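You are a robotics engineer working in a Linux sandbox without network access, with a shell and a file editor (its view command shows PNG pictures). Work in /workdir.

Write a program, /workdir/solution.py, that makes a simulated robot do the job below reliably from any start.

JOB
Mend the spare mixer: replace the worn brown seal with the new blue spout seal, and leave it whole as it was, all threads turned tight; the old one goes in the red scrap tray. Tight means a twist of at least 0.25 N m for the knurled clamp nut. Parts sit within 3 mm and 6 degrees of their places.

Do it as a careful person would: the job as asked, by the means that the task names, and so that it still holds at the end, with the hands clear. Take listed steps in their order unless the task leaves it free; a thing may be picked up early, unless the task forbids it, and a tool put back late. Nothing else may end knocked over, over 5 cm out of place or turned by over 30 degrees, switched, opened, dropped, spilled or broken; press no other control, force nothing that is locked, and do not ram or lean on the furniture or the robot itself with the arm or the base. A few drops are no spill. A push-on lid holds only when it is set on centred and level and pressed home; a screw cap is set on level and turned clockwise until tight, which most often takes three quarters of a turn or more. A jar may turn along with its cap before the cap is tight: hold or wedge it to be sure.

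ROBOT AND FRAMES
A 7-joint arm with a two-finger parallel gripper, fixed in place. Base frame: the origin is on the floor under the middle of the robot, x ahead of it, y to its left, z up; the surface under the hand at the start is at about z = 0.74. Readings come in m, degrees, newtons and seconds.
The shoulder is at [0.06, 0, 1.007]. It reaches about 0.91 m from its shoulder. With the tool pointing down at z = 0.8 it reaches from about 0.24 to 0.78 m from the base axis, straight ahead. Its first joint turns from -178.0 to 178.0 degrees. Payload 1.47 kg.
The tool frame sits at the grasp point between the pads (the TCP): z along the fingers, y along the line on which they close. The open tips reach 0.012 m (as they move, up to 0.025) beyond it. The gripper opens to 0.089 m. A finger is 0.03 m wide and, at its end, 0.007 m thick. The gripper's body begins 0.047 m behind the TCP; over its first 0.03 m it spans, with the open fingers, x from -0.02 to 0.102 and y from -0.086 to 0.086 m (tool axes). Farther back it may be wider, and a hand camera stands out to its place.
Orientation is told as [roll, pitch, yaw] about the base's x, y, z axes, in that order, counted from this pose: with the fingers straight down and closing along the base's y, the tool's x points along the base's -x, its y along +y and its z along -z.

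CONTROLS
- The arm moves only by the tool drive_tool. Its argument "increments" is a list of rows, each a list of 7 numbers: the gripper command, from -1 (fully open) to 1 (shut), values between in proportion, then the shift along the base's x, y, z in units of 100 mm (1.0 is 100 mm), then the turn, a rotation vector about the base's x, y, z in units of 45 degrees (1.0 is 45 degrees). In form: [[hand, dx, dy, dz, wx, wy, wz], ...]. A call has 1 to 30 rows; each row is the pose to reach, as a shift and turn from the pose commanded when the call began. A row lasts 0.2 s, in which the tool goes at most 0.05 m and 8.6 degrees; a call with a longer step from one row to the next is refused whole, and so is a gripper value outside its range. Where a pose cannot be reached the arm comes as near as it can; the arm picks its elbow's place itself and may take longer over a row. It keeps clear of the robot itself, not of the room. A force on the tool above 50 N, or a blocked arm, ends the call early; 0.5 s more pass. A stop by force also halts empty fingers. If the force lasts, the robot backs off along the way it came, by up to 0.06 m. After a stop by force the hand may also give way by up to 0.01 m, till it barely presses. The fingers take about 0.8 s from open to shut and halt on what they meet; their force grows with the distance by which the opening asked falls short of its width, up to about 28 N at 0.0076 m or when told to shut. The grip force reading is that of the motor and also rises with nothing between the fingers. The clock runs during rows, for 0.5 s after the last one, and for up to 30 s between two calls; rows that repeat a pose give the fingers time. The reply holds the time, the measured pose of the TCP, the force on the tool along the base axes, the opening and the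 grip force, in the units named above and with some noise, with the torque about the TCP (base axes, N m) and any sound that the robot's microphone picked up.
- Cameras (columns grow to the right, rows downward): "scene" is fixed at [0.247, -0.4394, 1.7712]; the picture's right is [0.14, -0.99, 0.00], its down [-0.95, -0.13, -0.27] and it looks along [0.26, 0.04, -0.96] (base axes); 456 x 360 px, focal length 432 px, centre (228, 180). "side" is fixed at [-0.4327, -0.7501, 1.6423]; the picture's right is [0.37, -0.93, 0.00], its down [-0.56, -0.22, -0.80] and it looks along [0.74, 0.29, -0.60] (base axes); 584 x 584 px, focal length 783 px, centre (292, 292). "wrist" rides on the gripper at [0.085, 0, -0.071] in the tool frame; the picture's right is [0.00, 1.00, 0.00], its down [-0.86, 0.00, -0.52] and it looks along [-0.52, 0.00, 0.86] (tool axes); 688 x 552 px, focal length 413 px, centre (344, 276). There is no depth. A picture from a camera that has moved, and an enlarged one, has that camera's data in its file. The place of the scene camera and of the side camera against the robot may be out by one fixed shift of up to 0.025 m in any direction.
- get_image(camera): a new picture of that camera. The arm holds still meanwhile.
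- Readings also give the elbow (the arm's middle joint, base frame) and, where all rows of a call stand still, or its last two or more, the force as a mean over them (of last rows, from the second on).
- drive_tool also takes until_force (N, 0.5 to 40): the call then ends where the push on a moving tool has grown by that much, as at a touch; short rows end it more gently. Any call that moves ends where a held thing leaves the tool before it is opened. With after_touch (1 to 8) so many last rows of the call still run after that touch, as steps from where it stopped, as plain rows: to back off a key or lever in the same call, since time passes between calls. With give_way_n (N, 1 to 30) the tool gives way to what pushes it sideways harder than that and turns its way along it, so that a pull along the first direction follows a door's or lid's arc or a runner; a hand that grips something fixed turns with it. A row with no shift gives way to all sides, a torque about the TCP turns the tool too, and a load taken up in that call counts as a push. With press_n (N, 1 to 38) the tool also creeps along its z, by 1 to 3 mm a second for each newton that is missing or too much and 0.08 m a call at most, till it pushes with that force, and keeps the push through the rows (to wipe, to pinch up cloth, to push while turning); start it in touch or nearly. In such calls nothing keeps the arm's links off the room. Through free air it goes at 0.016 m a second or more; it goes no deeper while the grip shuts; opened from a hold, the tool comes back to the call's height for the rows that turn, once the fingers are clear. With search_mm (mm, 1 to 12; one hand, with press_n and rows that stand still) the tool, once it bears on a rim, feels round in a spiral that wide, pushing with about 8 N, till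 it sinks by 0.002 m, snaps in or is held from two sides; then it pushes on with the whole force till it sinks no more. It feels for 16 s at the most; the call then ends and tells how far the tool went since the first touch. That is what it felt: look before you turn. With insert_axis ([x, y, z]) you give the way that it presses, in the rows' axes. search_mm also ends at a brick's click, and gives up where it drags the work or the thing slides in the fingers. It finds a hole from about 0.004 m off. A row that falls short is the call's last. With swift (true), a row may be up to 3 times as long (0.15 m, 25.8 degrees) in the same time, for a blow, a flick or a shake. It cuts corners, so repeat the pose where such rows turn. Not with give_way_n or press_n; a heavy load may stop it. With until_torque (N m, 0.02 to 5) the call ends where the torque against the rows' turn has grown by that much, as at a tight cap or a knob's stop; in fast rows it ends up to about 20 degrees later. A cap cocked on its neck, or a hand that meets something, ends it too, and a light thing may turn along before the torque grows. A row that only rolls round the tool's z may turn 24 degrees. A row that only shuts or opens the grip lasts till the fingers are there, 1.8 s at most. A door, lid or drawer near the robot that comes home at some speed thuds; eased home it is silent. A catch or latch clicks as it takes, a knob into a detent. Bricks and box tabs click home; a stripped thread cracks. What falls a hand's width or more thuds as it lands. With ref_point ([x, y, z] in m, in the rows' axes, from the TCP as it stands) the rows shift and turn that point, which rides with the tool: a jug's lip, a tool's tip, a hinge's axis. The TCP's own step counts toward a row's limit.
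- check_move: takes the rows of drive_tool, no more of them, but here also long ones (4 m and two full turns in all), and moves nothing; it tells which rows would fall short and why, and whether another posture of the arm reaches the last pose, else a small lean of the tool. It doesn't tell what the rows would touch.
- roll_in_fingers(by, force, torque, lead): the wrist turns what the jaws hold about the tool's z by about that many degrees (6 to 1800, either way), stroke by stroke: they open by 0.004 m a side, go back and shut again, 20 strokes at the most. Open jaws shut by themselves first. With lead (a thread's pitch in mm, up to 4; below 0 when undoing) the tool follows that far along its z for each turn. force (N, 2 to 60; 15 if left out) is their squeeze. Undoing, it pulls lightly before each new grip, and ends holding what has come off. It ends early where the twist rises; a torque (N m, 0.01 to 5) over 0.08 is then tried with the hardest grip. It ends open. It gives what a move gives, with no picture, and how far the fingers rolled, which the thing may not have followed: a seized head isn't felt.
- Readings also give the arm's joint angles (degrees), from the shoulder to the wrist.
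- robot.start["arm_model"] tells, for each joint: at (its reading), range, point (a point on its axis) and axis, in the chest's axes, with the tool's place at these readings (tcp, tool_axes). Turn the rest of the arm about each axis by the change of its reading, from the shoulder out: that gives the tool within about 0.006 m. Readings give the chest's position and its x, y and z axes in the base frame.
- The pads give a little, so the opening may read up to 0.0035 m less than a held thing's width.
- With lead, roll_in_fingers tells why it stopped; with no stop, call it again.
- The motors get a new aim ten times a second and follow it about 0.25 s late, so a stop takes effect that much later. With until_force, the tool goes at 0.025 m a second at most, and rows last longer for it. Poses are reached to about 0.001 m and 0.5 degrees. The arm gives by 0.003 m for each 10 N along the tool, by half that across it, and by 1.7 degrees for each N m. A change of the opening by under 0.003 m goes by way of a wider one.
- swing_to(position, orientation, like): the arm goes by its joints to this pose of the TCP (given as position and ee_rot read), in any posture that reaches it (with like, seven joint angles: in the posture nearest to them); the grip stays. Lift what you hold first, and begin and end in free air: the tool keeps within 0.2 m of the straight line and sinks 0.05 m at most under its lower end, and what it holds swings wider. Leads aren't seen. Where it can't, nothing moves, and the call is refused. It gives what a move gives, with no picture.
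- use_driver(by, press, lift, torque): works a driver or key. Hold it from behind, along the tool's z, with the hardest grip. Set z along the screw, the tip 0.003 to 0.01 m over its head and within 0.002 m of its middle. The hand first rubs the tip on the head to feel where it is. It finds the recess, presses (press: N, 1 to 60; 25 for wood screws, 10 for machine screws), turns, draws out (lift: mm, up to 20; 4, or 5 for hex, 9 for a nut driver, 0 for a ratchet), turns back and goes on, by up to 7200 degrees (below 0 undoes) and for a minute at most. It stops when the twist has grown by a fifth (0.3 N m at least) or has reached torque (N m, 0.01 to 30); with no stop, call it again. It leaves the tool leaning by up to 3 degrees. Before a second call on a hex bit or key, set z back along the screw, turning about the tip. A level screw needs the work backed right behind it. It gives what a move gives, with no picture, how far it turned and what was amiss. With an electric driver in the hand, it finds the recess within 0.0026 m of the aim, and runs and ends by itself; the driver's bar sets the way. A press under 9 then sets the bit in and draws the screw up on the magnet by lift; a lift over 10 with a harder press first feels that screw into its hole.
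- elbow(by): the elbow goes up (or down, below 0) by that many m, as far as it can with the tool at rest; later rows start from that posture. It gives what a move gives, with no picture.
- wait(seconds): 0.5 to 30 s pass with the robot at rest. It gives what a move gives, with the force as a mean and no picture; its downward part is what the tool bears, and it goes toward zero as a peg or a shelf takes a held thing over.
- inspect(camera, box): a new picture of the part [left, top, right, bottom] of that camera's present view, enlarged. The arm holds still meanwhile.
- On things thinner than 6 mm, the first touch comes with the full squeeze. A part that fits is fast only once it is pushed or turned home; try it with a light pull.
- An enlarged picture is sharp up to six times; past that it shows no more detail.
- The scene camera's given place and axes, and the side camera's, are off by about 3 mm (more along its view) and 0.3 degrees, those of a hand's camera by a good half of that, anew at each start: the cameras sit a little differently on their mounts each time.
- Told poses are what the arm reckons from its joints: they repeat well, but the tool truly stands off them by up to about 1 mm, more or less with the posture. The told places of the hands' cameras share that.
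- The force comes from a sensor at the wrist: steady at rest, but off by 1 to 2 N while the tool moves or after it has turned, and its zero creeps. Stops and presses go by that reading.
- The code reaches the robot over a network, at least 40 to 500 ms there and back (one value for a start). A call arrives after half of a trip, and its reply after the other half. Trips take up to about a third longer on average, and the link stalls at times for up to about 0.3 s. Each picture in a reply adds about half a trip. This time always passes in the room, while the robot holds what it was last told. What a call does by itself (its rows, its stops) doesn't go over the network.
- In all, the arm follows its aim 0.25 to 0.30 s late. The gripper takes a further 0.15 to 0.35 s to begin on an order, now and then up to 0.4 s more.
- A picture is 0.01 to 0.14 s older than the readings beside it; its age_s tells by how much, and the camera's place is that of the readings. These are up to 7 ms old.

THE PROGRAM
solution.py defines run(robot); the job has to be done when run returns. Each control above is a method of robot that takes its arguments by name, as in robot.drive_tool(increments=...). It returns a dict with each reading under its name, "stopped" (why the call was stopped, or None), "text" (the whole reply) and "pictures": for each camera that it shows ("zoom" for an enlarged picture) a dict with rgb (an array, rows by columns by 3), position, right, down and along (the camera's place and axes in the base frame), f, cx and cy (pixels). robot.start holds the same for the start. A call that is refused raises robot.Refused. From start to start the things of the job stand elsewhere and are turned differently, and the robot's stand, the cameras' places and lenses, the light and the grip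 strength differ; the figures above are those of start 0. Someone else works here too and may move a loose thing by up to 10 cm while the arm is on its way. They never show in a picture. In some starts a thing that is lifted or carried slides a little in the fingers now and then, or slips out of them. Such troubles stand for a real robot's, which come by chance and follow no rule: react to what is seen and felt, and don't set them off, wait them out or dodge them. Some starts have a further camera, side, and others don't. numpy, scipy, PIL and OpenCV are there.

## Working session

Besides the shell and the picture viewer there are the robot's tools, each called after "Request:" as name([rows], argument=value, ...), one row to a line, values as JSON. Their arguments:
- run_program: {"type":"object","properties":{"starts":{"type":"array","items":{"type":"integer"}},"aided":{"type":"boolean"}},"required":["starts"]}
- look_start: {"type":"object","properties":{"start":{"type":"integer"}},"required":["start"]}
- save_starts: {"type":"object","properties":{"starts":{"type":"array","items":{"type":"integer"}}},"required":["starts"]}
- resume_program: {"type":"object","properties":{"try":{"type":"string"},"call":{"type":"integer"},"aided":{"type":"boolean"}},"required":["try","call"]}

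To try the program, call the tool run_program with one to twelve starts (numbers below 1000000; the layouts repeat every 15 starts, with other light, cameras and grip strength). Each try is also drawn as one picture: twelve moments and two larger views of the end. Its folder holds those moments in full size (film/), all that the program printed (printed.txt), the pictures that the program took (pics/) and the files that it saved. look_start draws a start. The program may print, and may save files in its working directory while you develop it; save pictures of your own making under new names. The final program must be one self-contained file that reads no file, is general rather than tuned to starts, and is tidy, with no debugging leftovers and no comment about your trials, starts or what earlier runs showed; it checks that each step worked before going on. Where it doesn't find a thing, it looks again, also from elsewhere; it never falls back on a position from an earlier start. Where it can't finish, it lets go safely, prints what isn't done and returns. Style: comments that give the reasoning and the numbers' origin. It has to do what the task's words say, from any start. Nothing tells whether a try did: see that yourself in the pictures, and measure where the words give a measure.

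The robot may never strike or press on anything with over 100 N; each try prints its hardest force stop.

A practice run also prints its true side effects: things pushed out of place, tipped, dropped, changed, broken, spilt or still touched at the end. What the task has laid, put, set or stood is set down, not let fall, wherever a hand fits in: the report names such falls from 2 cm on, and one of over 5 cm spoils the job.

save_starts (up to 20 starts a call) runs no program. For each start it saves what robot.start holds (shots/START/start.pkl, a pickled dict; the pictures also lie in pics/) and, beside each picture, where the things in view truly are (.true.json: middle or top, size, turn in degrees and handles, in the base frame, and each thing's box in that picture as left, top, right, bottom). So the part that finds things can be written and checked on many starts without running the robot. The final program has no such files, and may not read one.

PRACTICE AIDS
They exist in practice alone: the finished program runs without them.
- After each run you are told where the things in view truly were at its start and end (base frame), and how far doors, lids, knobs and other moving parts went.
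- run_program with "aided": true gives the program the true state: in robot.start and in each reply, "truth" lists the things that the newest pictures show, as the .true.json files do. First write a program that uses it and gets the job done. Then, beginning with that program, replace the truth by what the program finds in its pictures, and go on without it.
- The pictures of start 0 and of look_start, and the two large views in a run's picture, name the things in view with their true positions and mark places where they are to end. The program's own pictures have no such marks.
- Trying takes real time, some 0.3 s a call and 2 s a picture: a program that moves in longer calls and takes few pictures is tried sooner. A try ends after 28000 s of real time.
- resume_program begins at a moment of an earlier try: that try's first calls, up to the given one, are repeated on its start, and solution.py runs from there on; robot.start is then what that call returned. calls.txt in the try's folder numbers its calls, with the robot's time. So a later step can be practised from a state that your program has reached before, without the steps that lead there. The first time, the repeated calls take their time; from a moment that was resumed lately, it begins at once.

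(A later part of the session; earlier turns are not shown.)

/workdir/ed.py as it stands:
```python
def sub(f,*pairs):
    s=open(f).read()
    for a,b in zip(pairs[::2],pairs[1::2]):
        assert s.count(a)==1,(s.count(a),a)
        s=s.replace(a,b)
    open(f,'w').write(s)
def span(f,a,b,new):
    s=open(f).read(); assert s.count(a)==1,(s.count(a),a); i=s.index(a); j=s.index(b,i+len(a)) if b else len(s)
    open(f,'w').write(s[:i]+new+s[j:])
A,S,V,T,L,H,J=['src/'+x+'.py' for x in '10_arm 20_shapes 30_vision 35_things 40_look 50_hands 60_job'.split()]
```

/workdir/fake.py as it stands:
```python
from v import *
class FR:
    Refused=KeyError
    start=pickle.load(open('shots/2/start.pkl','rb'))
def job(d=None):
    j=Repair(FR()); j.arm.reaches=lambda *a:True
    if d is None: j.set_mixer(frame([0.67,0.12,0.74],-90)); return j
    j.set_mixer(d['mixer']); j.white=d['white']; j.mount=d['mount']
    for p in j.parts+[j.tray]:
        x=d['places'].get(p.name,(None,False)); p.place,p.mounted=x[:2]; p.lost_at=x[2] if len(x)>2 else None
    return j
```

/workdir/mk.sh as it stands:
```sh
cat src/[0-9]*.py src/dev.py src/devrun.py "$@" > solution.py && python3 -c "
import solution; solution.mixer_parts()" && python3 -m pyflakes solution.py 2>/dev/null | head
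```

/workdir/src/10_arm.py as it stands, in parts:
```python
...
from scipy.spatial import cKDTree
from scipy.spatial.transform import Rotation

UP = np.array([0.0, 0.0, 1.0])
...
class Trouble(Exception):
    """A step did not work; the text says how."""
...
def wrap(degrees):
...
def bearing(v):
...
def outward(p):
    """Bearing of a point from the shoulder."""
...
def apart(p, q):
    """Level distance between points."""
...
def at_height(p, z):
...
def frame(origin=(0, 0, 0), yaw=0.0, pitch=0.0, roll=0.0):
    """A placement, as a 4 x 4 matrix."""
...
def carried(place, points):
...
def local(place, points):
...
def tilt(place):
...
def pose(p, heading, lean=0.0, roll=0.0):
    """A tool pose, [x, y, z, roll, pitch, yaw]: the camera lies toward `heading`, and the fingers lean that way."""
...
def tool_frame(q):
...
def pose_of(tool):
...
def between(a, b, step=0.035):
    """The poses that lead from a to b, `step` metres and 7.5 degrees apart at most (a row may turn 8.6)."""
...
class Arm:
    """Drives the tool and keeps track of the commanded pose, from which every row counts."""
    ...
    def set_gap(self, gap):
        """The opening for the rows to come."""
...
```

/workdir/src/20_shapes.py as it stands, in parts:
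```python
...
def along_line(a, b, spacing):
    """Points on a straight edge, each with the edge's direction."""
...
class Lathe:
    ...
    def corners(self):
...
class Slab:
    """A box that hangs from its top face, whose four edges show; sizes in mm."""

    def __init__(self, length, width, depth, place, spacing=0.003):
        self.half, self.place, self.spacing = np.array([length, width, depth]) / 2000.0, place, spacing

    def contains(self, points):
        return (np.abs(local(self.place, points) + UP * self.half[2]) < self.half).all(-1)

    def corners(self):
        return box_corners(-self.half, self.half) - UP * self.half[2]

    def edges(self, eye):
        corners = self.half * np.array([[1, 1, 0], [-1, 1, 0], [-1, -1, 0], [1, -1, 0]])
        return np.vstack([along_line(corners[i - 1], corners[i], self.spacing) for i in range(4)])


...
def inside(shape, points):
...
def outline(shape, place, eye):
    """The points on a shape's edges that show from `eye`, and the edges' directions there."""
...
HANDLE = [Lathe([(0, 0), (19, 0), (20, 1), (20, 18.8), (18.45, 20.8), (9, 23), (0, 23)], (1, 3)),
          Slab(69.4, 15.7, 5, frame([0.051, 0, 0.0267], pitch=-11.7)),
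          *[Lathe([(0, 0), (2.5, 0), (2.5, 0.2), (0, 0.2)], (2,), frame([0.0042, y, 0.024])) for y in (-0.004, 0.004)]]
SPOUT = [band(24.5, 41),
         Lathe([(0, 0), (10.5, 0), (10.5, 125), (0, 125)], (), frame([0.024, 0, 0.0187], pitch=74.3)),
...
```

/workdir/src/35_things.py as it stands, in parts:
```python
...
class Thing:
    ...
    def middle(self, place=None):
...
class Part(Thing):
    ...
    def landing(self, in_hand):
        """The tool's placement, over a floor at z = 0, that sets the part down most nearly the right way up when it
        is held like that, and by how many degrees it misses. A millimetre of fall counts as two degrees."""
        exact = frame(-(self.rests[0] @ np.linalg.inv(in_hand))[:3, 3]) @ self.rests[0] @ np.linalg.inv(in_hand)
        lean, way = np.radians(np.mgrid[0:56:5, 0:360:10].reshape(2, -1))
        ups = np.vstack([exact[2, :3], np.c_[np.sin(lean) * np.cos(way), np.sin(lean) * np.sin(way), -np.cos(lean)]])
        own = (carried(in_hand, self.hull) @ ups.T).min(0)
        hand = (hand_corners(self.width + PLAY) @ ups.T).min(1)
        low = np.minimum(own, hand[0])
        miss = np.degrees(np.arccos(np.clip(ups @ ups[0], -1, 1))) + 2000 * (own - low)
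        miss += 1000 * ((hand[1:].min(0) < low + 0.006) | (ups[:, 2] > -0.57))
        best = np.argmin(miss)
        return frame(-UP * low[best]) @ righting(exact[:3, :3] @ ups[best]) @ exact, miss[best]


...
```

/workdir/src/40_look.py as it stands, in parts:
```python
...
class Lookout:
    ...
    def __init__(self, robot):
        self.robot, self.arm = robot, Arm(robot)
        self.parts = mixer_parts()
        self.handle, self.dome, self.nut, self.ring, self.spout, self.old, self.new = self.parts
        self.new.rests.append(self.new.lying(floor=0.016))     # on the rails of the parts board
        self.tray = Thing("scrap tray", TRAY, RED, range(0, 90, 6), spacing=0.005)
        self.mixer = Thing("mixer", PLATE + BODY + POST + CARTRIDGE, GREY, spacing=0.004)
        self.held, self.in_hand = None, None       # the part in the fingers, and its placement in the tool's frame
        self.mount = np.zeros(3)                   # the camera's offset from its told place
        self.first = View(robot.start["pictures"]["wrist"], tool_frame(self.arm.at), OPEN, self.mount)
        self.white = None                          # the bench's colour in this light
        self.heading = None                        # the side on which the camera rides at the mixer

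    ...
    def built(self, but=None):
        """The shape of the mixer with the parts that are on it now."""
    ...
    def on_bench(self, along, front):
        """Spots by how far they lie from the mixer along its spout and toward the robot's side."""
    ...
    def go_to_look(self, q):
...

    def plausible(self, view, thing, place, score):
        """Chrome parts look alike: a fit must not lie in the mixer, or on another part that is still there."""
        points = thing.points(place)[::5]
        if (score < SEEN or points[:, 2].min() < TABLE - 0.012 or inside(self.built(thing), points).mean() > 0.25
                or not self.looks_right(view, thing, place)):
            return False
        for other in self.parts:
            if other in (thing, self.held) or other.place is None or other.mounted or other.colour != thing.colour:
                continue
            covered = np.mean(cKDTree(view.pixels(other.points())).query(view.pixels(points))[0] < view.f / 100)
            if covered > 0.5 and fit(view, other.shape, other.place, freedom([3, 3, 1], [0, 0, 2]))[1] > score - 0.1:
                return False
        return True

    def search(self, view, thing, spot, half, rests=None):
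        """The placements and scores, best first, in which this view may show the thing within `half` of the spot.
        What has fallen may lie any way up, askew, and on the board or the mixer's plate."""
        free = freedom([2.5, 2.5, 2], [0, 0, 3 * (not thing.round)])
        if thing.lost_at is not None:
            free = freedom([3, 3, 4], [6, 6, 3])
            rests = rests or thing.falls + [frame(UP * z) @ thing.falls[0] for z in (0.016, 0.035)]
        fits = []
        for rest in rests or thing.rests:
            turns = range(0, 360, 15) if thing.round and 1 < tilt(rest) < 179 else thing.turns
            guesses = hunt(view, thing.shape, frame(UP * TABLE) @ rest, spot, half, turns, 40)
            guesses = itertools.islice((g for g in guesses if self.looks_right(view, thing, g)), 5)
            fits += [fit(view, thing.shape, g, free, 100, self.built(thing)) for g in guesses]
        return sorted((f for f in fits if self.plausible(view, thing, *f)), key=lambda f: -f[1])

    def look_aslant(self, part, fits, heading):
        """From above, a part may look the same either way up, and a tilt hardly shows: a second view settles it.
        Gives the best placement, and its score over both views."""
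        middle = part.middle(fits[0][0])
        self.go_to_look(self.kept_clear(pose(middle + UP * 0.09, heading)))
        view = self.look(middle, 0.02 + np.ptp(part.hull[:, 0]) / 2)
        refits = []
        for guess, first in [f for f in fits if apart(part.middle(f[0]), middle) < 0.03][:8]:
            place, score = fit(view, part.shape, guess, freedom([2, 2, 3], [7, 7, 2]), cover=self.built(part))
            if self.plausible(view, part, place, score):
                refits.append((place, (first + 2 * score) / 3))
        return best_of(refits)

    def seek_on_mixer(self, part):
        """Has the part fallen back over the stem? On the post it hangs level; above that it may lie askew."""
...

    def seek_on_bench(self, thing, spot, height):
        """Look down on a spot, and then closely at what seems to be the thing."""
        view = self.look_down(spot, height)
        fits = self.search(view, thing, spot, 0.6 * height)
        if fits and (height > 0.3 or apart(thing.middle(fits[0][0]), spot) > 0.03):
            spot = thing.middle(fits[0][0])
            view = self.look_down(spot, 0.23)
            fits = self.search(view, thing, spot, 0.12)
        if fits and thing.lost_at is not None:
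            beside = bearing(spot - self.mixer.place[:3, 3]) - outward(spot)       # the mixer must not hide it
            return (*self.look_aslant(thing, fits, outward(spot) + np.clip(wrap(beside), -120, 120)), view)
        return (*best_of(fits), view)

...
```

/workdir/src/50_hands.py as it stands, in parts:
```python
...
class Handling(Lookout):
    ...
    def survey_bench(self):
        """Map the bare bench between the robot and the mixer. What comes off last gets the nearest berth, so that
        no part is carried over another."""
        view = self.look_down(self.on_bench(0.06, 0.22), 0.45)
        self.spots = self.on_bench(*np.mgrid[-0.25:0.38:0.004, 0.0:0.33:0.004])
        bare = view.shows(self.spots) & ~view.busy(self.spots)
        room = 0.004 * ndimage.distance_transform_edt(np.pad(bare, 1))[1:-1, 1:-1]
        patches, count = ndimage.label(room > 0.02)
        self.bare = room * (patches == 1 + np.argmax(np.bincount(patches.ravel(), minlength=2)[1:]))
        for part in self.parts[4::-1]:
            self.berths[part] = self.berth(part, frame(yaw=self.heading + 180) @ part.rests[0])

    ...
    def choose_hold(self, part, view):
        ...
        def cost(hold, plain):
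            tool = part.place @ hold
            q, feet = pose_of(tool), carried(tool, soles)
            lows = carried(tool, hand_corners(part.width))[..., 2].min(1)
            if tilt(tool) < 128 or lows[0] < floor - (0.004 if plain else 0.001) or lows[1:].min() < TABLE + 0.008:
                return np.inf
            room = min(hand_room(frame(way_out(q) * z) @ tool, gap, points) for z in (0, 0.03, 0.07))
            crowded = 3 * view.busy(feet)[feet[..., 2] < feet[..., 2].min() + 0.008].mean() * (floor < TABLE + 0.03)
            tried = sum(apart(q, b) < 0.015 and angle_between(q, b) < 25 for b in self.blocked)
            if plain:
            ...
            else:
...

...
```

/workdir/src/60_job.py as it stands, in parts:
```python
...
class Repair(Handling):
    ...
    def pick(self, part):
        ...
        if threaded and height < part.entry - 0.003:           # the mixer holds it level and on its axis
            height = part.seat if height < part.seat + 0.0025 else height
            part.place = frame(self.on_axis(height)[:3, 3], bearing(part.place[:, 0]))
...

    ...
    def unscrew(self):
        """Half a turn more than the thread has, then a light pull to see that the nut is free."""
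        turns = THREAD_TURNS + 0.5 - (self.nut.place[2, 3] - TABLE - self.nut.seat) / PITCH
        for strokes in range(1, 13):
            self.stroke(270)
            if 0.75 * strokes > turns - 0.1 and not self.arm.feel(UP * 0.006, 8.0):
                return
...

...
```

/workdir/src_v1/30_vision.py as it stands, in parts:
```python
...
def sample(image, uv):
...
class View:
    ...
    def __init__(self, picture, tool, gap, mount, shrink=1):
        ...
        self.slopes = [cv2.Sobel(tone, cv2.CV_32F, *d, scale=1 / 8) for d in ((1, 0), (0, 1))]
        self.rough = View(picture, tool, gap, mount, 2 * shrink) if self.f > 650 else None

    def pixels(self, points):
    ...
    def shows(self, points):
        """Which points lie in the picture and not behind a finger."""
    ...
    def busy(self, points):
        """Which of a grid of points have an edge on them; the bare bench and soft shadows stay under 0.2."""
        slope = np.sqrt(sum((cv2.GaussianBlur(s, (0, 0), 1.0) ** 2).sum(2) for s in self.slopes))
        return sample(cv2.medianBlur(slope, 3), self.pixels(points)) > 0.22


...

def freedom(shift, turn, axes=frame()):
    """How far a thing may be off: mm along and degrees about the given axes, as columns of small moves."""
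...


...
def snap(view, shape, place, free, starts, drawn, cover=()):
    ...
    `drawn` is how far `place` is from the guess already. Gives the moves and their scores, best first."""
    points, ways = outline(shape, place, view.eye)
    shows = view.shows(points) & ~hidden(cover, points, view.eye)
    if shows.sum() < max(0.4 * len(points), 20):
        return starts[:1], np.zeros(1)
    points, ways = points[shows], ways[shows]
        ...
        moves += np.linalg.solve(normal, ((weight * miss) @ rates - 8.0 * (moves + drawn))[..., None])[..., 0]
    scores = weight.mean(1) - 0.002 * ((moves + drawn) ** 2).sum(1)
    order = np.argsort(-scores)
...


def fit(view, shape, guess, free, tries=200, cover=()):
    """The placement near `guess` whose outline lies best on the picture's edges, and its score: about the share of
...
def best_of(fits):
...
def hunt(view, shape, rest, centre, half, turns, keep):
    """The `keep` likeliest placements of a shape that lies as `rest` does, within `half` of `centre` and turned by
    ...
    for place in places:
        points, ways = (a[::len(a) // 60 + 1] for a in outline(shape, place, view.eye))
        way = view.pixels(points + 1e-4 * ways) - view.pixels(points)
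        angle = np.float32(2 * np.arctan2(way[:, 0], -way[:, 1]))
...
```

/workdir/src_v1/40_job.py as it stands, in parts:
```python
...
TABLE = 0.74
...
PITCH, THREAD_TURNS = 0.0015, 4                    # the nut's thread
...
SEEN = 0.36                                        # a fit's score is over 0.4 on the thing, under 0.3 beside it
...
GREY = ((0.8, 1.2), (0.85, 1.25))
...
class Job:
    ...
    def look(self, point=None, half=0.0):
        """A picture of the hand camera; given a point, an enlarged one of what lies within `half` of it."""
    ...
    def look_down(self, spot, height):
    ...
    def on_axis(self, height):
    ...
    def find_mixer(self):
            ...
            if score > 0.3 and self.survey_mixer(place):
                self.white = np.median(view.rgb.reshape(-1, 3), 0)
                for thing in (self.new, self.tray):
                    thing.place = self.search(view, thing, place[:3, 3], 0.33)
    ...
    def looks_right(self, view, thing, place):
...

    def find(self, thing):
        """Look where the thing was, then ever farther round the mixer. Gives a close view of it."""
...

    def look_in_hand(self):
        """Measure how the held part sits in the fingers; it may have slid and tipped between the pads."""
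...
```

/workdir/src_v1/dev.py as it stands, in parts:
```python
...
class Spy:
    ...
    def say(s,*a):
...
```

View /workdir/pics/a.png

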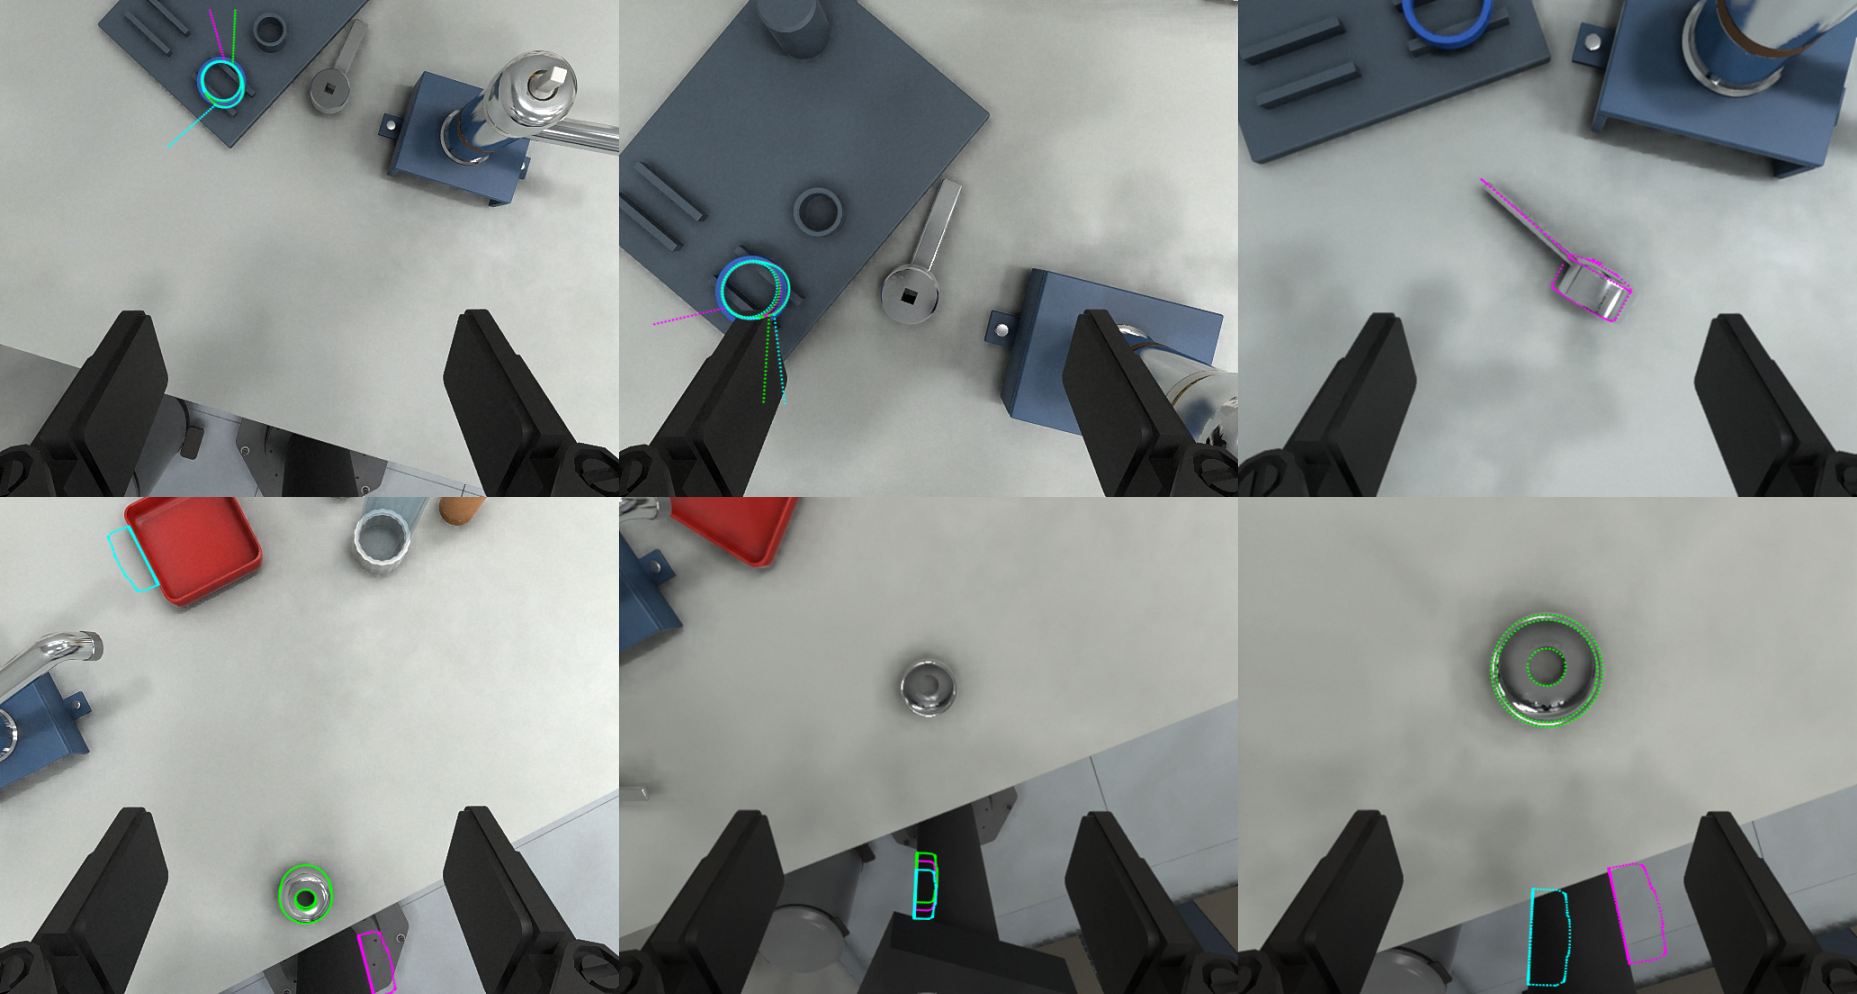

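```bash
cd /workdir && python3 - <<'E'
from ed import *
sub(S,'''"""A box that hangs from its top face, whose four edges show; sizes in mm."""''','''"""A box that hangs from its top face; sizes in mm. The edges of the broad face toward the eye show, and from
    the side those of both."""''','''        corners = self.half * np.array([[1, 1, 0], [-1, 1, 0], [-1, -1, 0], [1, -1, 0]])
        return np.vstack([along_line(corners[i - 1], corners[i], self.spacing) for i in range(4)])
''','''        eye = local(self.place, eye)
        faces = [self.half * np.array([[1, 1, z], [-1, 1, z], [-1, -1, z], [1, -1, z]])
                 for z, out in ((0, 1), (-2, -1)) if out * eye[2] > -0.4 * np.linalg.norm(eye)]
        return np.vstack([along_line(face[i - 1], face[i], self.spacing) for face in faces for i in range(4)])
''')
sub(V,'''        slope = np.sqrt(sum((cv2.GaussianBlur(s, (0, 0), 1.0) ** 2).sum(2) for s in self.slopes))
        return sample(cv2.medianBlur(slope, 3), self.pixels(points)) > 0.22
''','''        return sample(self.contrast, self.pixels(points)) > 0.22

    def without(self, mask):
        """The same view, with no edges where the mask is set."""
        view = copy.copy(self)
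        view.slopes = [s * ~mask[..., None] for s in self.slopes]
        return view

    def covered_by(self, points):
        """The pixels within 3 mm of any of the points."""
        mask = np.zeros(self.contrast.shape, np.uint8)
        for (u, v), far in zip(np.rint(self.pixels(points)), np.linalg.norm(points - self.eye, axis=1)):
            cv2.circle(mask, (int(u), int(v)), int(0.003 * self.f / far + 1), 1, -1)
        return mask > 0

    def same_as(self, earlier):
        """The pixels whose edges are also in an earlier view from the same pose."""
        rays = np.array([[1, 1, 2], [-1, 1, 2], [-1, -1, 2], [1, -1, 2]]) @ self.axes / 4
        warp = cv2.getPerspectiveTransform(*(np.float32(v.pixels(self.eye + rays)) for v in (earlier, self)))
        old = cv2.warpPerspective(cv2.dilate(earlier.contrast, np.ones((5, 5))), warp, self.contrast.shape[::-1])
        return (old > 0.15) & (self.contrast < 1.6 * old)
''','''        self.rough = View''','''        self.contrast = cv2.medianBlur(np.linalg.norm(cv2.GaussianBlur(np.dstack(self.slopes), (0, 0), 1.0), axis=2), 3)
        self.rough = View''','''def freedom(''','''def shares(uv):
    """How much each outline point counts: less where they crowd in the picture, as on a circle seen edge-on."""
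    share = 1 / np.exp(-cdist(uv, uv, "sqeuclidean") / 8).sum(1)
    return share / share.sum()


def freedom(''','weight.mean(1) - 0.002','weight @ shares(uv) - 0.002',
'''        points, ways = (a[::len(a) // 60 + 1] for a in outline(shape, place, view.eye))
''','''        points, ways = outline(shape, place, view.eye)
        evenly = np.searchsorted(np.cumsum(shares(view.pixels(points))), np.linspace(0.01, 0.99, 60))
        points, ways = points[evenly], ways[evenly]
''')
sub(A,'from scipy.spatial.transform','from scipy.spatial.distance import cdist\nfrom scipy.spatial.transform')
sub(T,'''        miss = np.degrees(np.arccos(np.clip(ups @ ups[0], -1, 1))) + 2000 * (own - low)
''','''        fall = own - low + np.maximum(ups @ (in_hand @ self.waist)[:3, 3] - own - 0.032, 0)
        miss = np.degrees(np.arccos(np.clip(ups @ ups[0], -1, 1))) + 2000 * fall
''')
sub(H,'''            q, feet = pose_of(tool), carried(tool, soles)
''','','''                return np.inf
''','''                return np.inf
            q, feet = pose_of(tool), carried(tool, soles)
''','''        view = self.look_down(self.on_bench(0.06, 0.22), 0.45)
''','''        view = self.look_down(self.on_bench(0.06, 0.22), 0.45)
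        self.overviews.insert(0, view)
''')
sub(L,'''        self.heading = None  ''','''        self.overviews = []                        # views of the bench before anything was moved
        self.heading = None  ''','''                self.white = np.median(view.rgb.reshape(-1, 3), 0)
''','''                self.white, self.overviews = np.median(view.rgb.reshape(-1, 3), 0), [view]
''')
span(L,'    def plausible','    def look_aslant','''    def plausible(self, view, thing, place, score):
        points = thing.points(place)[::5]
        return (score > SEEN and points[:, 2].min() > TABLE - 0.012 and inside(self.built(thing), points).mean() < 0.25
                and self.looks_right(view, thing, place))

    def unexplained(self, view, thing):
        """Parts look alike, so those that are still where they were put are taken out of the view."""
        for other in self.parts:
            if other not in (thing, self.held) and other.place is not None and not other.mounted:
                points = other.points()[view.shows(other.points())]
                if len(points) and (len(points) < 0.7 * len(other.body)
                                    or fit(view, other.shape, other.place, freedom([3, 3, 1], [0, 0, 2]))[1] > SEEN):
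                    view = view.without(view.covered_by(points))
        return view

    def search(self, view, thing, spot, half, rests=None):
        """The placements and scores, best first, in which this view may show the thing within `half` of the spot.
        What has fallen may lie any way up, askew, and on the board or the mixer's plate."""
        view, ways, free = self.unexplained(view, thing), thing.rests, freedom([2.5, 2.5, 2], [0, 0, 3])
        if thing.lost_at is not None:
            ways = thing.falls + [frame(UP * z) @ thing.falls[0] for z in (0.016, 0.035)]
            free = freedom([3, 3, 4], [6, 6, 3])
        fits = []
        for rest in rests or [frame(-at_height(thing.middle(way), 0)) @ way for way in ways]:
            turns = range(0, 360, 15) if thing.round and 1 < tilt(rest) < 179 else thing.turns
            guesses = hunt(view, thing.shape, frame(UP * TABLE) @ rest, spot, half, turns, 40)
            guesses = itertools.islice((g for g in guesses if self.looks_right(view, thing, g)), 4)
            fits += [fit(view, thing.shape, g, free, 100, self.built(thing)) for g in guesses]
        return sorted((f for f in fits if self.plausible(view, thing, *f)), key=lambda f: -f[1])

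''')
span(L,'    def seek_on_bench','    def find(','''    def seek_closely(self, thing, spot, half):
        view = self.look_down(spot, 0.23)
        fits = self.search(view, thing, spot, half)
        if fits and thing.lost_at is not None:
            beside = bearing(spot - self.mixer.place[:3, 3]) - outward(spot)       # the mixer must not hide it
            return (*self.look_aslant(thing, fits, outward(spot) + np.clip(wrap(beside), -120, 120)), view)
        return (*best_of(fits), view)

    def wide_views(self, thing):
        """Views of the bench, each with the spot in its middle. The first ones repeat the overviews, so that a grey
        part, which has no colour to tell it by, stands out as what is new; the others go round the mixer."""
        for earlier in self.overviews:
            self.go_to_look(pose_of(earlier.tool))
            view = self.look()
            yield view.without(view.same_as(earlier) & (thing.colour is GREY)), view.eye
        for u, v in [(-0.2, -0.02), (0.2, -0.02), (-0.3, 0.2), (0.35, 0.2), (0.0, -0.15)]:
            with contextlib.suppress(OutOfReach):
                yield self.look_down(self.on_bench(u, v), 0.40), self.on_bench(u, v)

    def sightings(self, thing):
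        """Close looks: where the thing was, then at whatever looks like it from afar."""
        if thing.lost_at is None and thing.place is not None:
            yield self.seek_closely(thing, thing.middle(), 0.02)
        if thing.lost_at is not None and apart(thing.lost_at, self.mixer.place[:3, 3]) < 0.15:
            yield self.seek_on_mixer(thing)
        tried = []
        for view, spot in self.wide_views(thing):
            for place, _ in self.search(view, thing, spot, 0.32)[:4]:
                if all(apart(thing.middle(place), other) > 0.03 for other in tried):
                    tried.append(thing.middle(place))
                    with contextlib.suppress(OutOfReach):
                        yield self.seek_closely(thing, tried[-1], 0.04)

''')
E
cat > t_far.py <<'E'
from t_fall import *
N={'handle':'mixer handle','dome':'dome cover'}
for f in sorted(glob.glob('runs/021*/p*_far-*.pkl')+glob.glob('runs/021*/p*_near-*.pkl')+glob.glob('runs/021*/p*_obl-*.pkl')):
    v=vw(f); j=job(v.d); k=f.split('-')[-1][:-4]; p=[p for p in j.parts if p.name.startswith(k)][0]
    if k not in N: continue
    t=v.d['T'][N[k]]; p.lost_at=np.zeros(3); t0=time.time()
    r=j.search(v,p,v.eye if 'far' in f else t['centre'],0.32 if 'far' in f else 0.04)
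    print(f[9:],t['tilt'],' '.join('%.0f:%.2f(%.0f)'%(tilt(q),c,1000*apart(carried(q,[0.033*(k=='handle'),0,0.015]),t['centre'])) for q,c in r[:6]),'%.0fs'%(time.time()-t0))
E
cat > t_onmix.py <<'E'
from t_fall import *
order=['blue','spout','slide','clamp','dome','handle']
for D in ['runs/020_start0','runs/020_start3']:
  for i,k in enumerate(order):
    v=vw(G(D,'checkseat-'+k))
    for kk in order[i:i+2]:
        j=job(v.d); p=[p for p in j.parts if p.name.startswith(kk)][0]; p.lost_at=np.zeros(3); p.mounted=False; p.place=None
        j.over_mixer=lambda *a:0; j.look=lambda:v; R=[]; j.look_aslant=lambda p,f,h:(R.extend(f),0); t0=time.time()
        j.seek_on_mixer(p)
        print(kk,'there' if kk==k else 'absent',' '.join('%s/%.0f:%.2f'%(np.round(local(j.on_axis(p.seat),q[:3,3])*1000).astype(int),tilt(q),c) for q,c in R[:3]),'%.0fs'%(time.time()-t0))
E
python3 t_far.py > a.txt & python3 t_onmix.py; wait; cat a.txt
```

```text
blue there [ 1 -1  0]/1:0.61 [ 0 -1  0]/2:0.60 [ 1 -1 -1]/0:0.59 4s
spout absent  37s
spout there [-2 -1  0]/5:0.67 [-2 -1  1]/6:0.67 [-4 -1  4]/6:0.58 42s
slide absent [-1  1  9]/5:0.40 [-5  0 16]/20:0.39 [-7  0 19]/19:0.37 9s
slide there [ 0 -1  1]/4:0.67 [-1 -1  3]/4:0.67 [-2 -1  5]/5:0.58 7s
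clamp absent  6s
clamp there [ 2  0 -1]/1:0.80 [ 3  0 -2]/2:0.80 [1 0 0]/1:0.76 6s
dome absent  7s
dome there [1 0 0]/1:0.69 [1 0 0]/1:0.68 [1 0 1]/1:0.62 6s
handle absent [-19   1   9]/2:0.48 [-19   1  10]/2:0.47 [-20   1  11]/1:0.42 4s
handle there [1 0 1]/0:0.68 [0 0 2]/0:0.65 [1 0 1]/0:0.44 5s
blue there [ 1  0 -1]/1:0.59 [ 1  0 -1]/2:0.57 [0 0 2]/1:0.51 3s
spout absent  31s
spout there [-3  0  1]/6:0.64 [-3  0  1]/6:0.63 [-2  0 -1]/5:0.62 31s
slide absent [1 1 2]/4:0.50 [1 0 1]/5:0.47 [-1  1  8]/4:0.37 7s
slide there [0 1 1]/4:0.68 [-1  1  3]/5:0.68 [-2  0  6]/5:0.58 6s
clamp absent  7s
clamp there [ 2  0 -2]/1:0.78 [ 1  0 -1]/1:0.75 [1 0 0]/1:0.73 8s
dome absent  4s
dome there [ 1  0 -1]/1:0.73 [ 1  0 -1]/0:0.68 [ 1  0 -1]/1:0.67 4s
handle absent [-21   0  10]/3:0.46 [-21   0  10]/1:0.46 [-21  -1   9]/1:0.45 3s
handle there [1 0 0]/0:0.68 [0 0 1]/0:0.65 [1 0 0]/0:0.42 3s
start0/p020_far-handle.pkl 174 173:0.61(1) 3:0.49(1) 1:0.41(6) 3:0.37(17) 15s
start0/p022_near-handle.pkl 174 175:0.68(1) 3:0.50(2) 4:0.47(3) 2:0.45(3) 4s
start0/p025_obl-handle.pkl 174 175:0.66(1) 175:0.53(53) 6:0.52(8) 175:0.51(32) 174:0.49(15) 5:0.47(58) 6s
start0/p036_far-dome.pkl 0 1:0.64(2) 5:0.50(4) 149:0.50(5) 80:0.41(344) 25:0.41(377) 179:0.40(374) 5s
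start0/p038_near-dome.pkl 0 2:0.68(1) 5:0.50(0) 177:0.48(1) 19:0.45(3) 153:0.42(6) 104:0.42(39) 4s
start0/p041_obl-dome.pkl 0 1:0.69(1) 179:0.47(1) 6:0.40(8) 154:0.39(3) 26:0.38(1) 3s
start3/p020_far-handle.pkl 90  21s
start3/p022_near-handle.pkl 90 89:0.51(3) 5s
start5/p020_far-handle.pkl 0 174:0.56(2) 2:0.53(3) 5:0.36(2) 16s
start5/p022_near-handle.pkl 0 2:0.59(2) 170:0.57(2) 1:0.42(1) 6s
start5/p025_obl-handle.pkl 0 0:0.59(2) 176:0.57(3) 6:0.51(0) 176:0.45(5) 7:0.42(5) 176:0.42(14) 6s
start5/p036_far-dome.pkl 180 179:0.54(2) 24:0.50(2) 38:0.44(7) 157:0.43(2) 0:0.42(3) 155:0.41(6) 5s
start5/p038_near-dome.pkl 180 177:0.56(2) 27:0.51(0) 3:0.50(1) 157:0.47(5) 167:0.45(3) 30:0.44(6) 2s
start5/p041_obl-dome.pkl 180 177:0.64(1) 14:0.47(21) 3:0.45(3) 25:0.39(10) 88:0.38(11) 152:0.36(3) 3s
```

```bash
cd /workdir && python3 - <<'E'
from ed import *
sub(S,'''pitch=-11.7)),
''','''pitch=-11.7)),
          Slab(9.4, 9.4, 0.2, frame(), 0.0008),    # the socket below and the two dots above tell which way up it is
''')
span(L,'    def wide_views','    def look_in_hand','''    def seek_from_afar(self, thing, view):
        """Close looks at whatever in a wide view is a little like the thing."""
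        tried = []
        for place, _ in self.search(view, thing, view.eye, 0.32, least=0.24):
            if len(tried) < 3 and all(apart(thing.middle(place), other) > 0.03 for other in tried):
                tried.append(thing.middle(place))
                with contextlib.suppress(OutOfReach):
                    yield self.seek_closely(thing, tried[-1], 0.05)

    def seek_nearby(self, thing):
        """Look where the thing was, then repeat the overviews. In these a grey part, which has no colour to tell it
        by, stands out as what is new."""
        if thing.lost_at is None and thing.place is not None:
            yield self.seek_closely(thing, thing.middle(), 0.02)
        if thing.lost_at is not None and apart(thing.lost_at, self.mixer.place[:3, 3]) < 0.15:
            yield self.seek_on_mixer(thing)
        for earlier in self.overviews:
            self.go_to_look(pose_of(earlier.tool))
            view = self.look()
            yield from self.seek_from_afar(thing, view.without(view.same_as(earlier) & (thing.colour is GREY)))

    def seek_farther(self, thing):
        for u, v in [(-0.2, -0.02), (0.2, -0.02), (-0.3, 0.2), (0.35, 0.2), (0.0, -0.12)]:
            with contextlib.suppress(OutOfReach):
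                yield from self.seek_from_afar(thing, self.look_down(self.on_bench(u, v), 0.44))

    def find(self, thing):
        """Set the thing's place, and give a close view of it. A doubtful sighting counts if none is better."""
        for seek in (self.seek_nearby, self.seek_farther):
            found = []
            for place, score, view in seek(thing):
                found += [(place, score, view)] * (place is not None)
                if score > (0.5 if thing.lost_at is None else 0.58):
                    break
            if found:
                thing.place, _, view = best_of(found)
                return view
        raise Trouble(f"the {thing.name} was not found")

''')
sub(L,'''    def plausible(self, view, thing, place, score):
        points = thing.points(place)[::5]
        return (score > SEEN and points[:, 2].min()''','''    def plausible(self, view, thing, place):
        points = thing.points(place)[::5]
        return (points[:, 2].min()''','half, rests=None):','half, rests=None, least=SEEN):','if self.plausible(view, thing, *f))','if f[1] > least and self.plausible(view, thing, f[0]))','if self.plausible(view, part, place, score):','if score > SEEN and self.plausible(view, part, place):')
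sub(J,'part.seat + 0.0025 else','part.seat + 0.006 else','''        turns = THREAD_TURNS + 0.5 - (self.nut.place[2, 3] - TABLE - self.nut.seat) / PITCH
''','','0.75 * strokes > turns - 0.1 and','0.75 * strokes >= THREAD_TURNS + 0.5 and')
E
cat > src/drops.py <<'E'
def devsetup(robot,P=0.55,WILD=0.6):
    """dev only: lets parts fall at random moments"""
    rng=np.random.default_rng(int(abs(robot.start['joint angles'][0])*10+robot.start['pictures']['wrist']['rgb'].sum()))
    d0=Arm.drive; st=dict(key=None,left=None)
    def drive(a,poses,**k):
        j=robot.__dict__.get('job')
        if j and j.held:
            key=(j.held.name,robot.phase)
            if key!=st['key']: st.update(key=key,left=rng.uniform(0.02,0.38) if rng.random()<P else None)
            if st['left'] is not None:
                L=np.cumsum([np.linalg.norm((p-q)[:3]) for p,q in zip([a.aim]+poses,poses)])
                if L[-1]>st['left']:
                    i=int(np.searchsorted(L,st['left'])); st['left']=None
                    if d0(a,poses[:i+1],**k): return True
                    foot=(tool_frame(a.aim)@j.in_hand)[:3,3]; r=apart(foot,j.mixer.place[:3,3]); q=a.aim.copy(); wild=[0,0]
                    if (r>0.09 and foot[2]>0.83 or foot[2]>0.925) and rng.random()<WILD:
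                        m=35 if r>0.09 else 12; wild=rng.uniform(-m,m,2); 
                        if j.held is j.spout or j.held.lean: wild[1]*=0.3
                        w=q.copy(); w[3:5]+=wild; d0(a,between(a.aim,w))
                    robot.say('DROP',j.held.name,np.round(local(j.mixer.place,foot),3),np.round(wild))
                    h=a.hand; a.set_gap(j.held.width+0.02)
                    for hh in (a.hand,h):
                        a.hand=hh
                        try: d0(a,[a.aim]*4)
                        except Trouble: pass
                    if np.any(wild): d0(a,between(a.aim,q))
                    raise Trouble('dropped on purpose')
                st['left']-=L[-1]
        return d0(a,poses,**k)
    Arm.drive=drive
E
python3 t_far.py | grep handle; sh mk.sh
```

```text
start0/p020_far-handle.pkl 174 174:0.60(1) 3:0.49(1) 1:0.41(6) 3:0.38(18) 19s
start0/p022_near-handle.pkl 174 175:0.69(1) 1:0.52(4) 3:0.50(2) 2:0.44(3) 8s
start0/p025_obl-handle.pkl 174 175:0.66(1) 6:0.52(8) 175:0.47(35) 5:0.47(58) 175:0.45(28) 174:0.44(15) 5s
start3/p020_far-handle.pkl 90  15s
start3/p022_near-handle.pkl 90 89:0.51(3) 4s
start5/p020_far-handle.pkl 0 2:0.53(3) 175:0.50(2) 5:0.36(2) 15s
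start5/p022_near-handle.pkl 0 1:0.59(2) 170:0.50(2) 2:0.39(1) 4s
start5/p025_obl-handle.pkl 0 0:0.59(2) 176:0.51(3) 6:0.50(0) 10:0.41(6) 176:0.37(14) 1:0.37(28) 5s
```

Request:
run_program(starts=[1,5,8,9], aided=true)

```text
start 1: the program ran to its end; ended at 590 s after 255 calls; force stops 0; side effects: none; picture: runs/022_start1/film.png
truly, at the start (base frame, m): blue spout seal middle [0.154, 0.779, 0.759], turned -16.0 degrees; swivel spout middle [0.297, 0.58, 0.847], turned 45.0 degrees; slide ring middle [0.248, 0.629, 0.86], turned 45.0 degrees; dome cover middle [0.247, 0.629, 0.88], turned 45.0 degrees; mixer handle middle [0.271, 0.606, 0.911], turned 45.0 degrees; worn brown seal middle [0.248, 0.629, 0.813], turned 45.0 degrees; mixer scrap top [0.502, 0.509, 0.744], turned -45.0 degrees; filter housing middle [0.559, 0.325, 0.805], turned -45.0 degrees
truly, at the end (base frame, m): blue spout seal middle [0.248, 0.629, 0.813], turned -18.0 degrees; swivel spout middle [0.297, 0.579, 0.847], turned 44.0 degrees; slide ring middle [0.247, 0.63, 0.86], turned 54.0 degrees; mixer cartridge middle [0.248, 0.629, 0.876], turned 45.0 degrees; knurled clamp nut middle [0.247, 0.629, 0.874], turned 158.0 degrees; dome cover middle [0.13, 0.543, 0.752], turned 45.0 degrees; mixer handle middle [0.015, 0.586, 0.757], turned 45.0 degrees; worn brown seal middle [0.507, 0.513, 0.747], turned 16.0 degrees; mixer scrap top [0.503, 0.51, 0.744], turned -45.0 degrees; mixer parts board middle [0.13, 0.871, 0.762], turned -16.0 degrees; red scrap tray middle [0.503, 0.51, 0.751], turned -45.0 degrees; mixer leaflet middle [0.569, 0.833, 0.873], turned -44.0 degrees
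Could not straighten the spout: the spout is not to be seen on its seat. Not done: straighten the spout, measure the stem, fit the dome cover, fit the handle.

start 5: the program ran to its end; ended at 653 s after 256 calls; force stops 0; side effects: none; picture: runs/022_start5/film.png
truly, at the start (base frame, m): blue spout seal middle [0.641, -0.25, 0.759], turned -163.0 degrees; swivel spout middle [0.509, -0.509, 0.847], turned -45.0 degrees; slide ring middle [0.558, -0.46, 0.86], turned -45.0 degrees; knurled clamp nut middle [0.559, -0.46, 0.874], turned -45.0 degrees; dome cover middle [0.559, -0.46, 0.88], turned -45.0 degrees; mixer handle middle [0.535, -0.483, 0.911], turned -45.0 degrees; worn brown seal middle [0.558, -0.46, 0.813], turned -45.0 degrees; mixer scrap top [0.455, -0.605, 0.744], turned 169.0 degrees
truly, at the end (base frame, m): blue spout seal middle [0.559, -0.46, 0.813], turned -177.0 degrees; swivel spout middle [0.508, -0.509, 0.847], turned -46.0 degrees; slide ring middle [0.559, -0.46, 0.86], turned 3.0 degrees; mixer cartridge middle [0.558, -0.46, 0.876], turned -45.0 degrees; knurled clamp nut middle [0.559, -0.46, 0.874], turned 86.0 degrees; dome cover middle [0.234, -0.596, 0.752], turned -45.0 degrees; mixer handle middle [0.387, -0.314, 0.757], turned -45.0 degrees; worn brown seal middle [0.458, -0.61, 0.747], turned -58.0 degrees; mixer scrap top [0.456, -0.606, 0.744], turned 169.0 degrees; red scrap tray middle [0.456, -0.606, 0.751], turned 169.0 degrees; mixer parts board middle [0.711, -0.314, 0.762], turned -164.0 degrees; mixer leaflet middle [0.898, -0.636, 0.873], turned -134.0 degrees
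Could not straighten the spout: the spout is not to be seen on its seat. Not done: straighten the spout, measure the stem, fit the dome cover, fit the handle.

start 8: the program ran to its end; ended at 674 s after 262 calls; force stops 0; side effects: none; picture: runs/022_start8/film.png
truly, at the start (base frame, m): blue spout seal middle [0.703, -0.092, 0.759], turned -109.0 degrees; swivel spout middle [0.58, -0.297, 0.847], turned -45.0 degrees; slide ring middle [0.629, -0.248, 0.86], turned -45.0 degrees; knurled clamp nut middle [0.629, -0.248, 0.874], turned -45.0 degrees; dome cover middle [0.629, -0.248, 0.88], turned -45.0 degrees; mixer handle middle [0.606, -0.271, 0.911], turned -45.0 degrees; worn brown seal middle [0.629, -0.248, 0.813], turned -45.0 degrees; mixer scrap top [0.509, -0.502, 0.744], turned -135.0 degrees
truly, at the end (base frame, m): blue spout seal middle [0.629, -0.248, 0.813], turned -117.0 degrees; swivel spout middle [0.579, -0.296, 0.847], turned -47.0 degrees; slide ring middle [0.63, -0.248, 0.86], turned -46.0 degrees; mixer cartridge middle [0.629, -0.248, 0.876], turned -45.0 degrees; knurled clamp nut middle [0.629, -0.248, 0.874], turned 68.0 degrees; dome cover middle [0.407, -0.255, 0.752], turned -45.0 degrees; mixer handle middle [0.472, -0.1, 0.757], turned -45.0 degrees; worn brown seal middle [0.514, -0.507, 0.747], turned -66.0 degrees; mixer scrap top [0.509, -0.503, 0.744], turned -135.0 degrees; mixer leaflet middle [0.826, -0.5, 0.873], turned -139.0 degrees; mixer parts board middle [0.796, -0.074, 0.762], turned -109.0 degrees; red scrap tray middle [0.509, -0.503, 0.751], turned -135.0 degrees
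Could not straighten the spout: the spout is not to be seen on its seat. Not done: straighten the spout, measure the stem, fit the dome cover, fit the handle.

start 9: the program ran to its end; ended at 541 s after 253 calls; force stops 0; side effects: none; picture: runs/022_start9/film.png
truly, at the start (base frame, m): blue spout seal middle [0.805, -0.108, 0.759], turned -145.0 degrees; swivel spout middle [0.58, -0.297, 0.847], turned -45.0 degrees; slide ring middle [0.629, -0.248, 0.86], turned -45.0 degrees; knurled clamp nut middle [0.629, -0.247, 0.874], turned -45.0 degrees; dome cover middle [0.629, -0.247, 0.88], turned -45.0 degrees; mixer handle middle [0.606, -0.271, 0.911], turned -45.0 degrees; worn brown seal middle [0.629, -0.248, 0.813], turned -45.0 degrees; mixer scrap top [0.552, -0.387, 0.744], turned 64.0 degrees
truly, at the end (base frame, m): blue spout seal middle [0.805, -0.108, 0.759], turned -145.0 degrees; swivel spout middle [0.395, -0.374, 0.764], turned -45.0 degrees; slide ring middle [0.686, -0.112, 0.742], turned -45.0 degrees; mixer cartridge middle [0.629, -0.247, 0.876], turned -45.0 degrees; knurled clamp nut middle [0.589, -0.112, 0.751], turned 56.0 degrees; dome cover middle [0.495, -0.207, 0.752], turned -45.0 degrees; mixer handle middle [0.48, -0.097, 0.757], turned -45.0 degrees; worn brown seal middle [0.681, -0.02, 0.743], turned -61.0 degrees; mixer scrap top [0.552, -0.387, 0.744], turned 64.0 degrees; mixer parts board middle [0.891, -0.148, 0.762], turned -145.0 degrees
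brown seal: there is no way to set it down
brown seal: there is no way to set it down
brown seal: there is no way to set it down
brown seal: there is no way to set it down
brown seal: there is no way to set it down
brown seal: there is no way to set it down
brown seal: there is no way to set it down
Could not scrap the brown seal: it failed time after time. Not done: scrap the brown seal, fit the blue seal, fit the spout, fit the slide ring, fit the clamp nut, straighten the spout, measure the stem, fit the dome cover, fit the handle.
```

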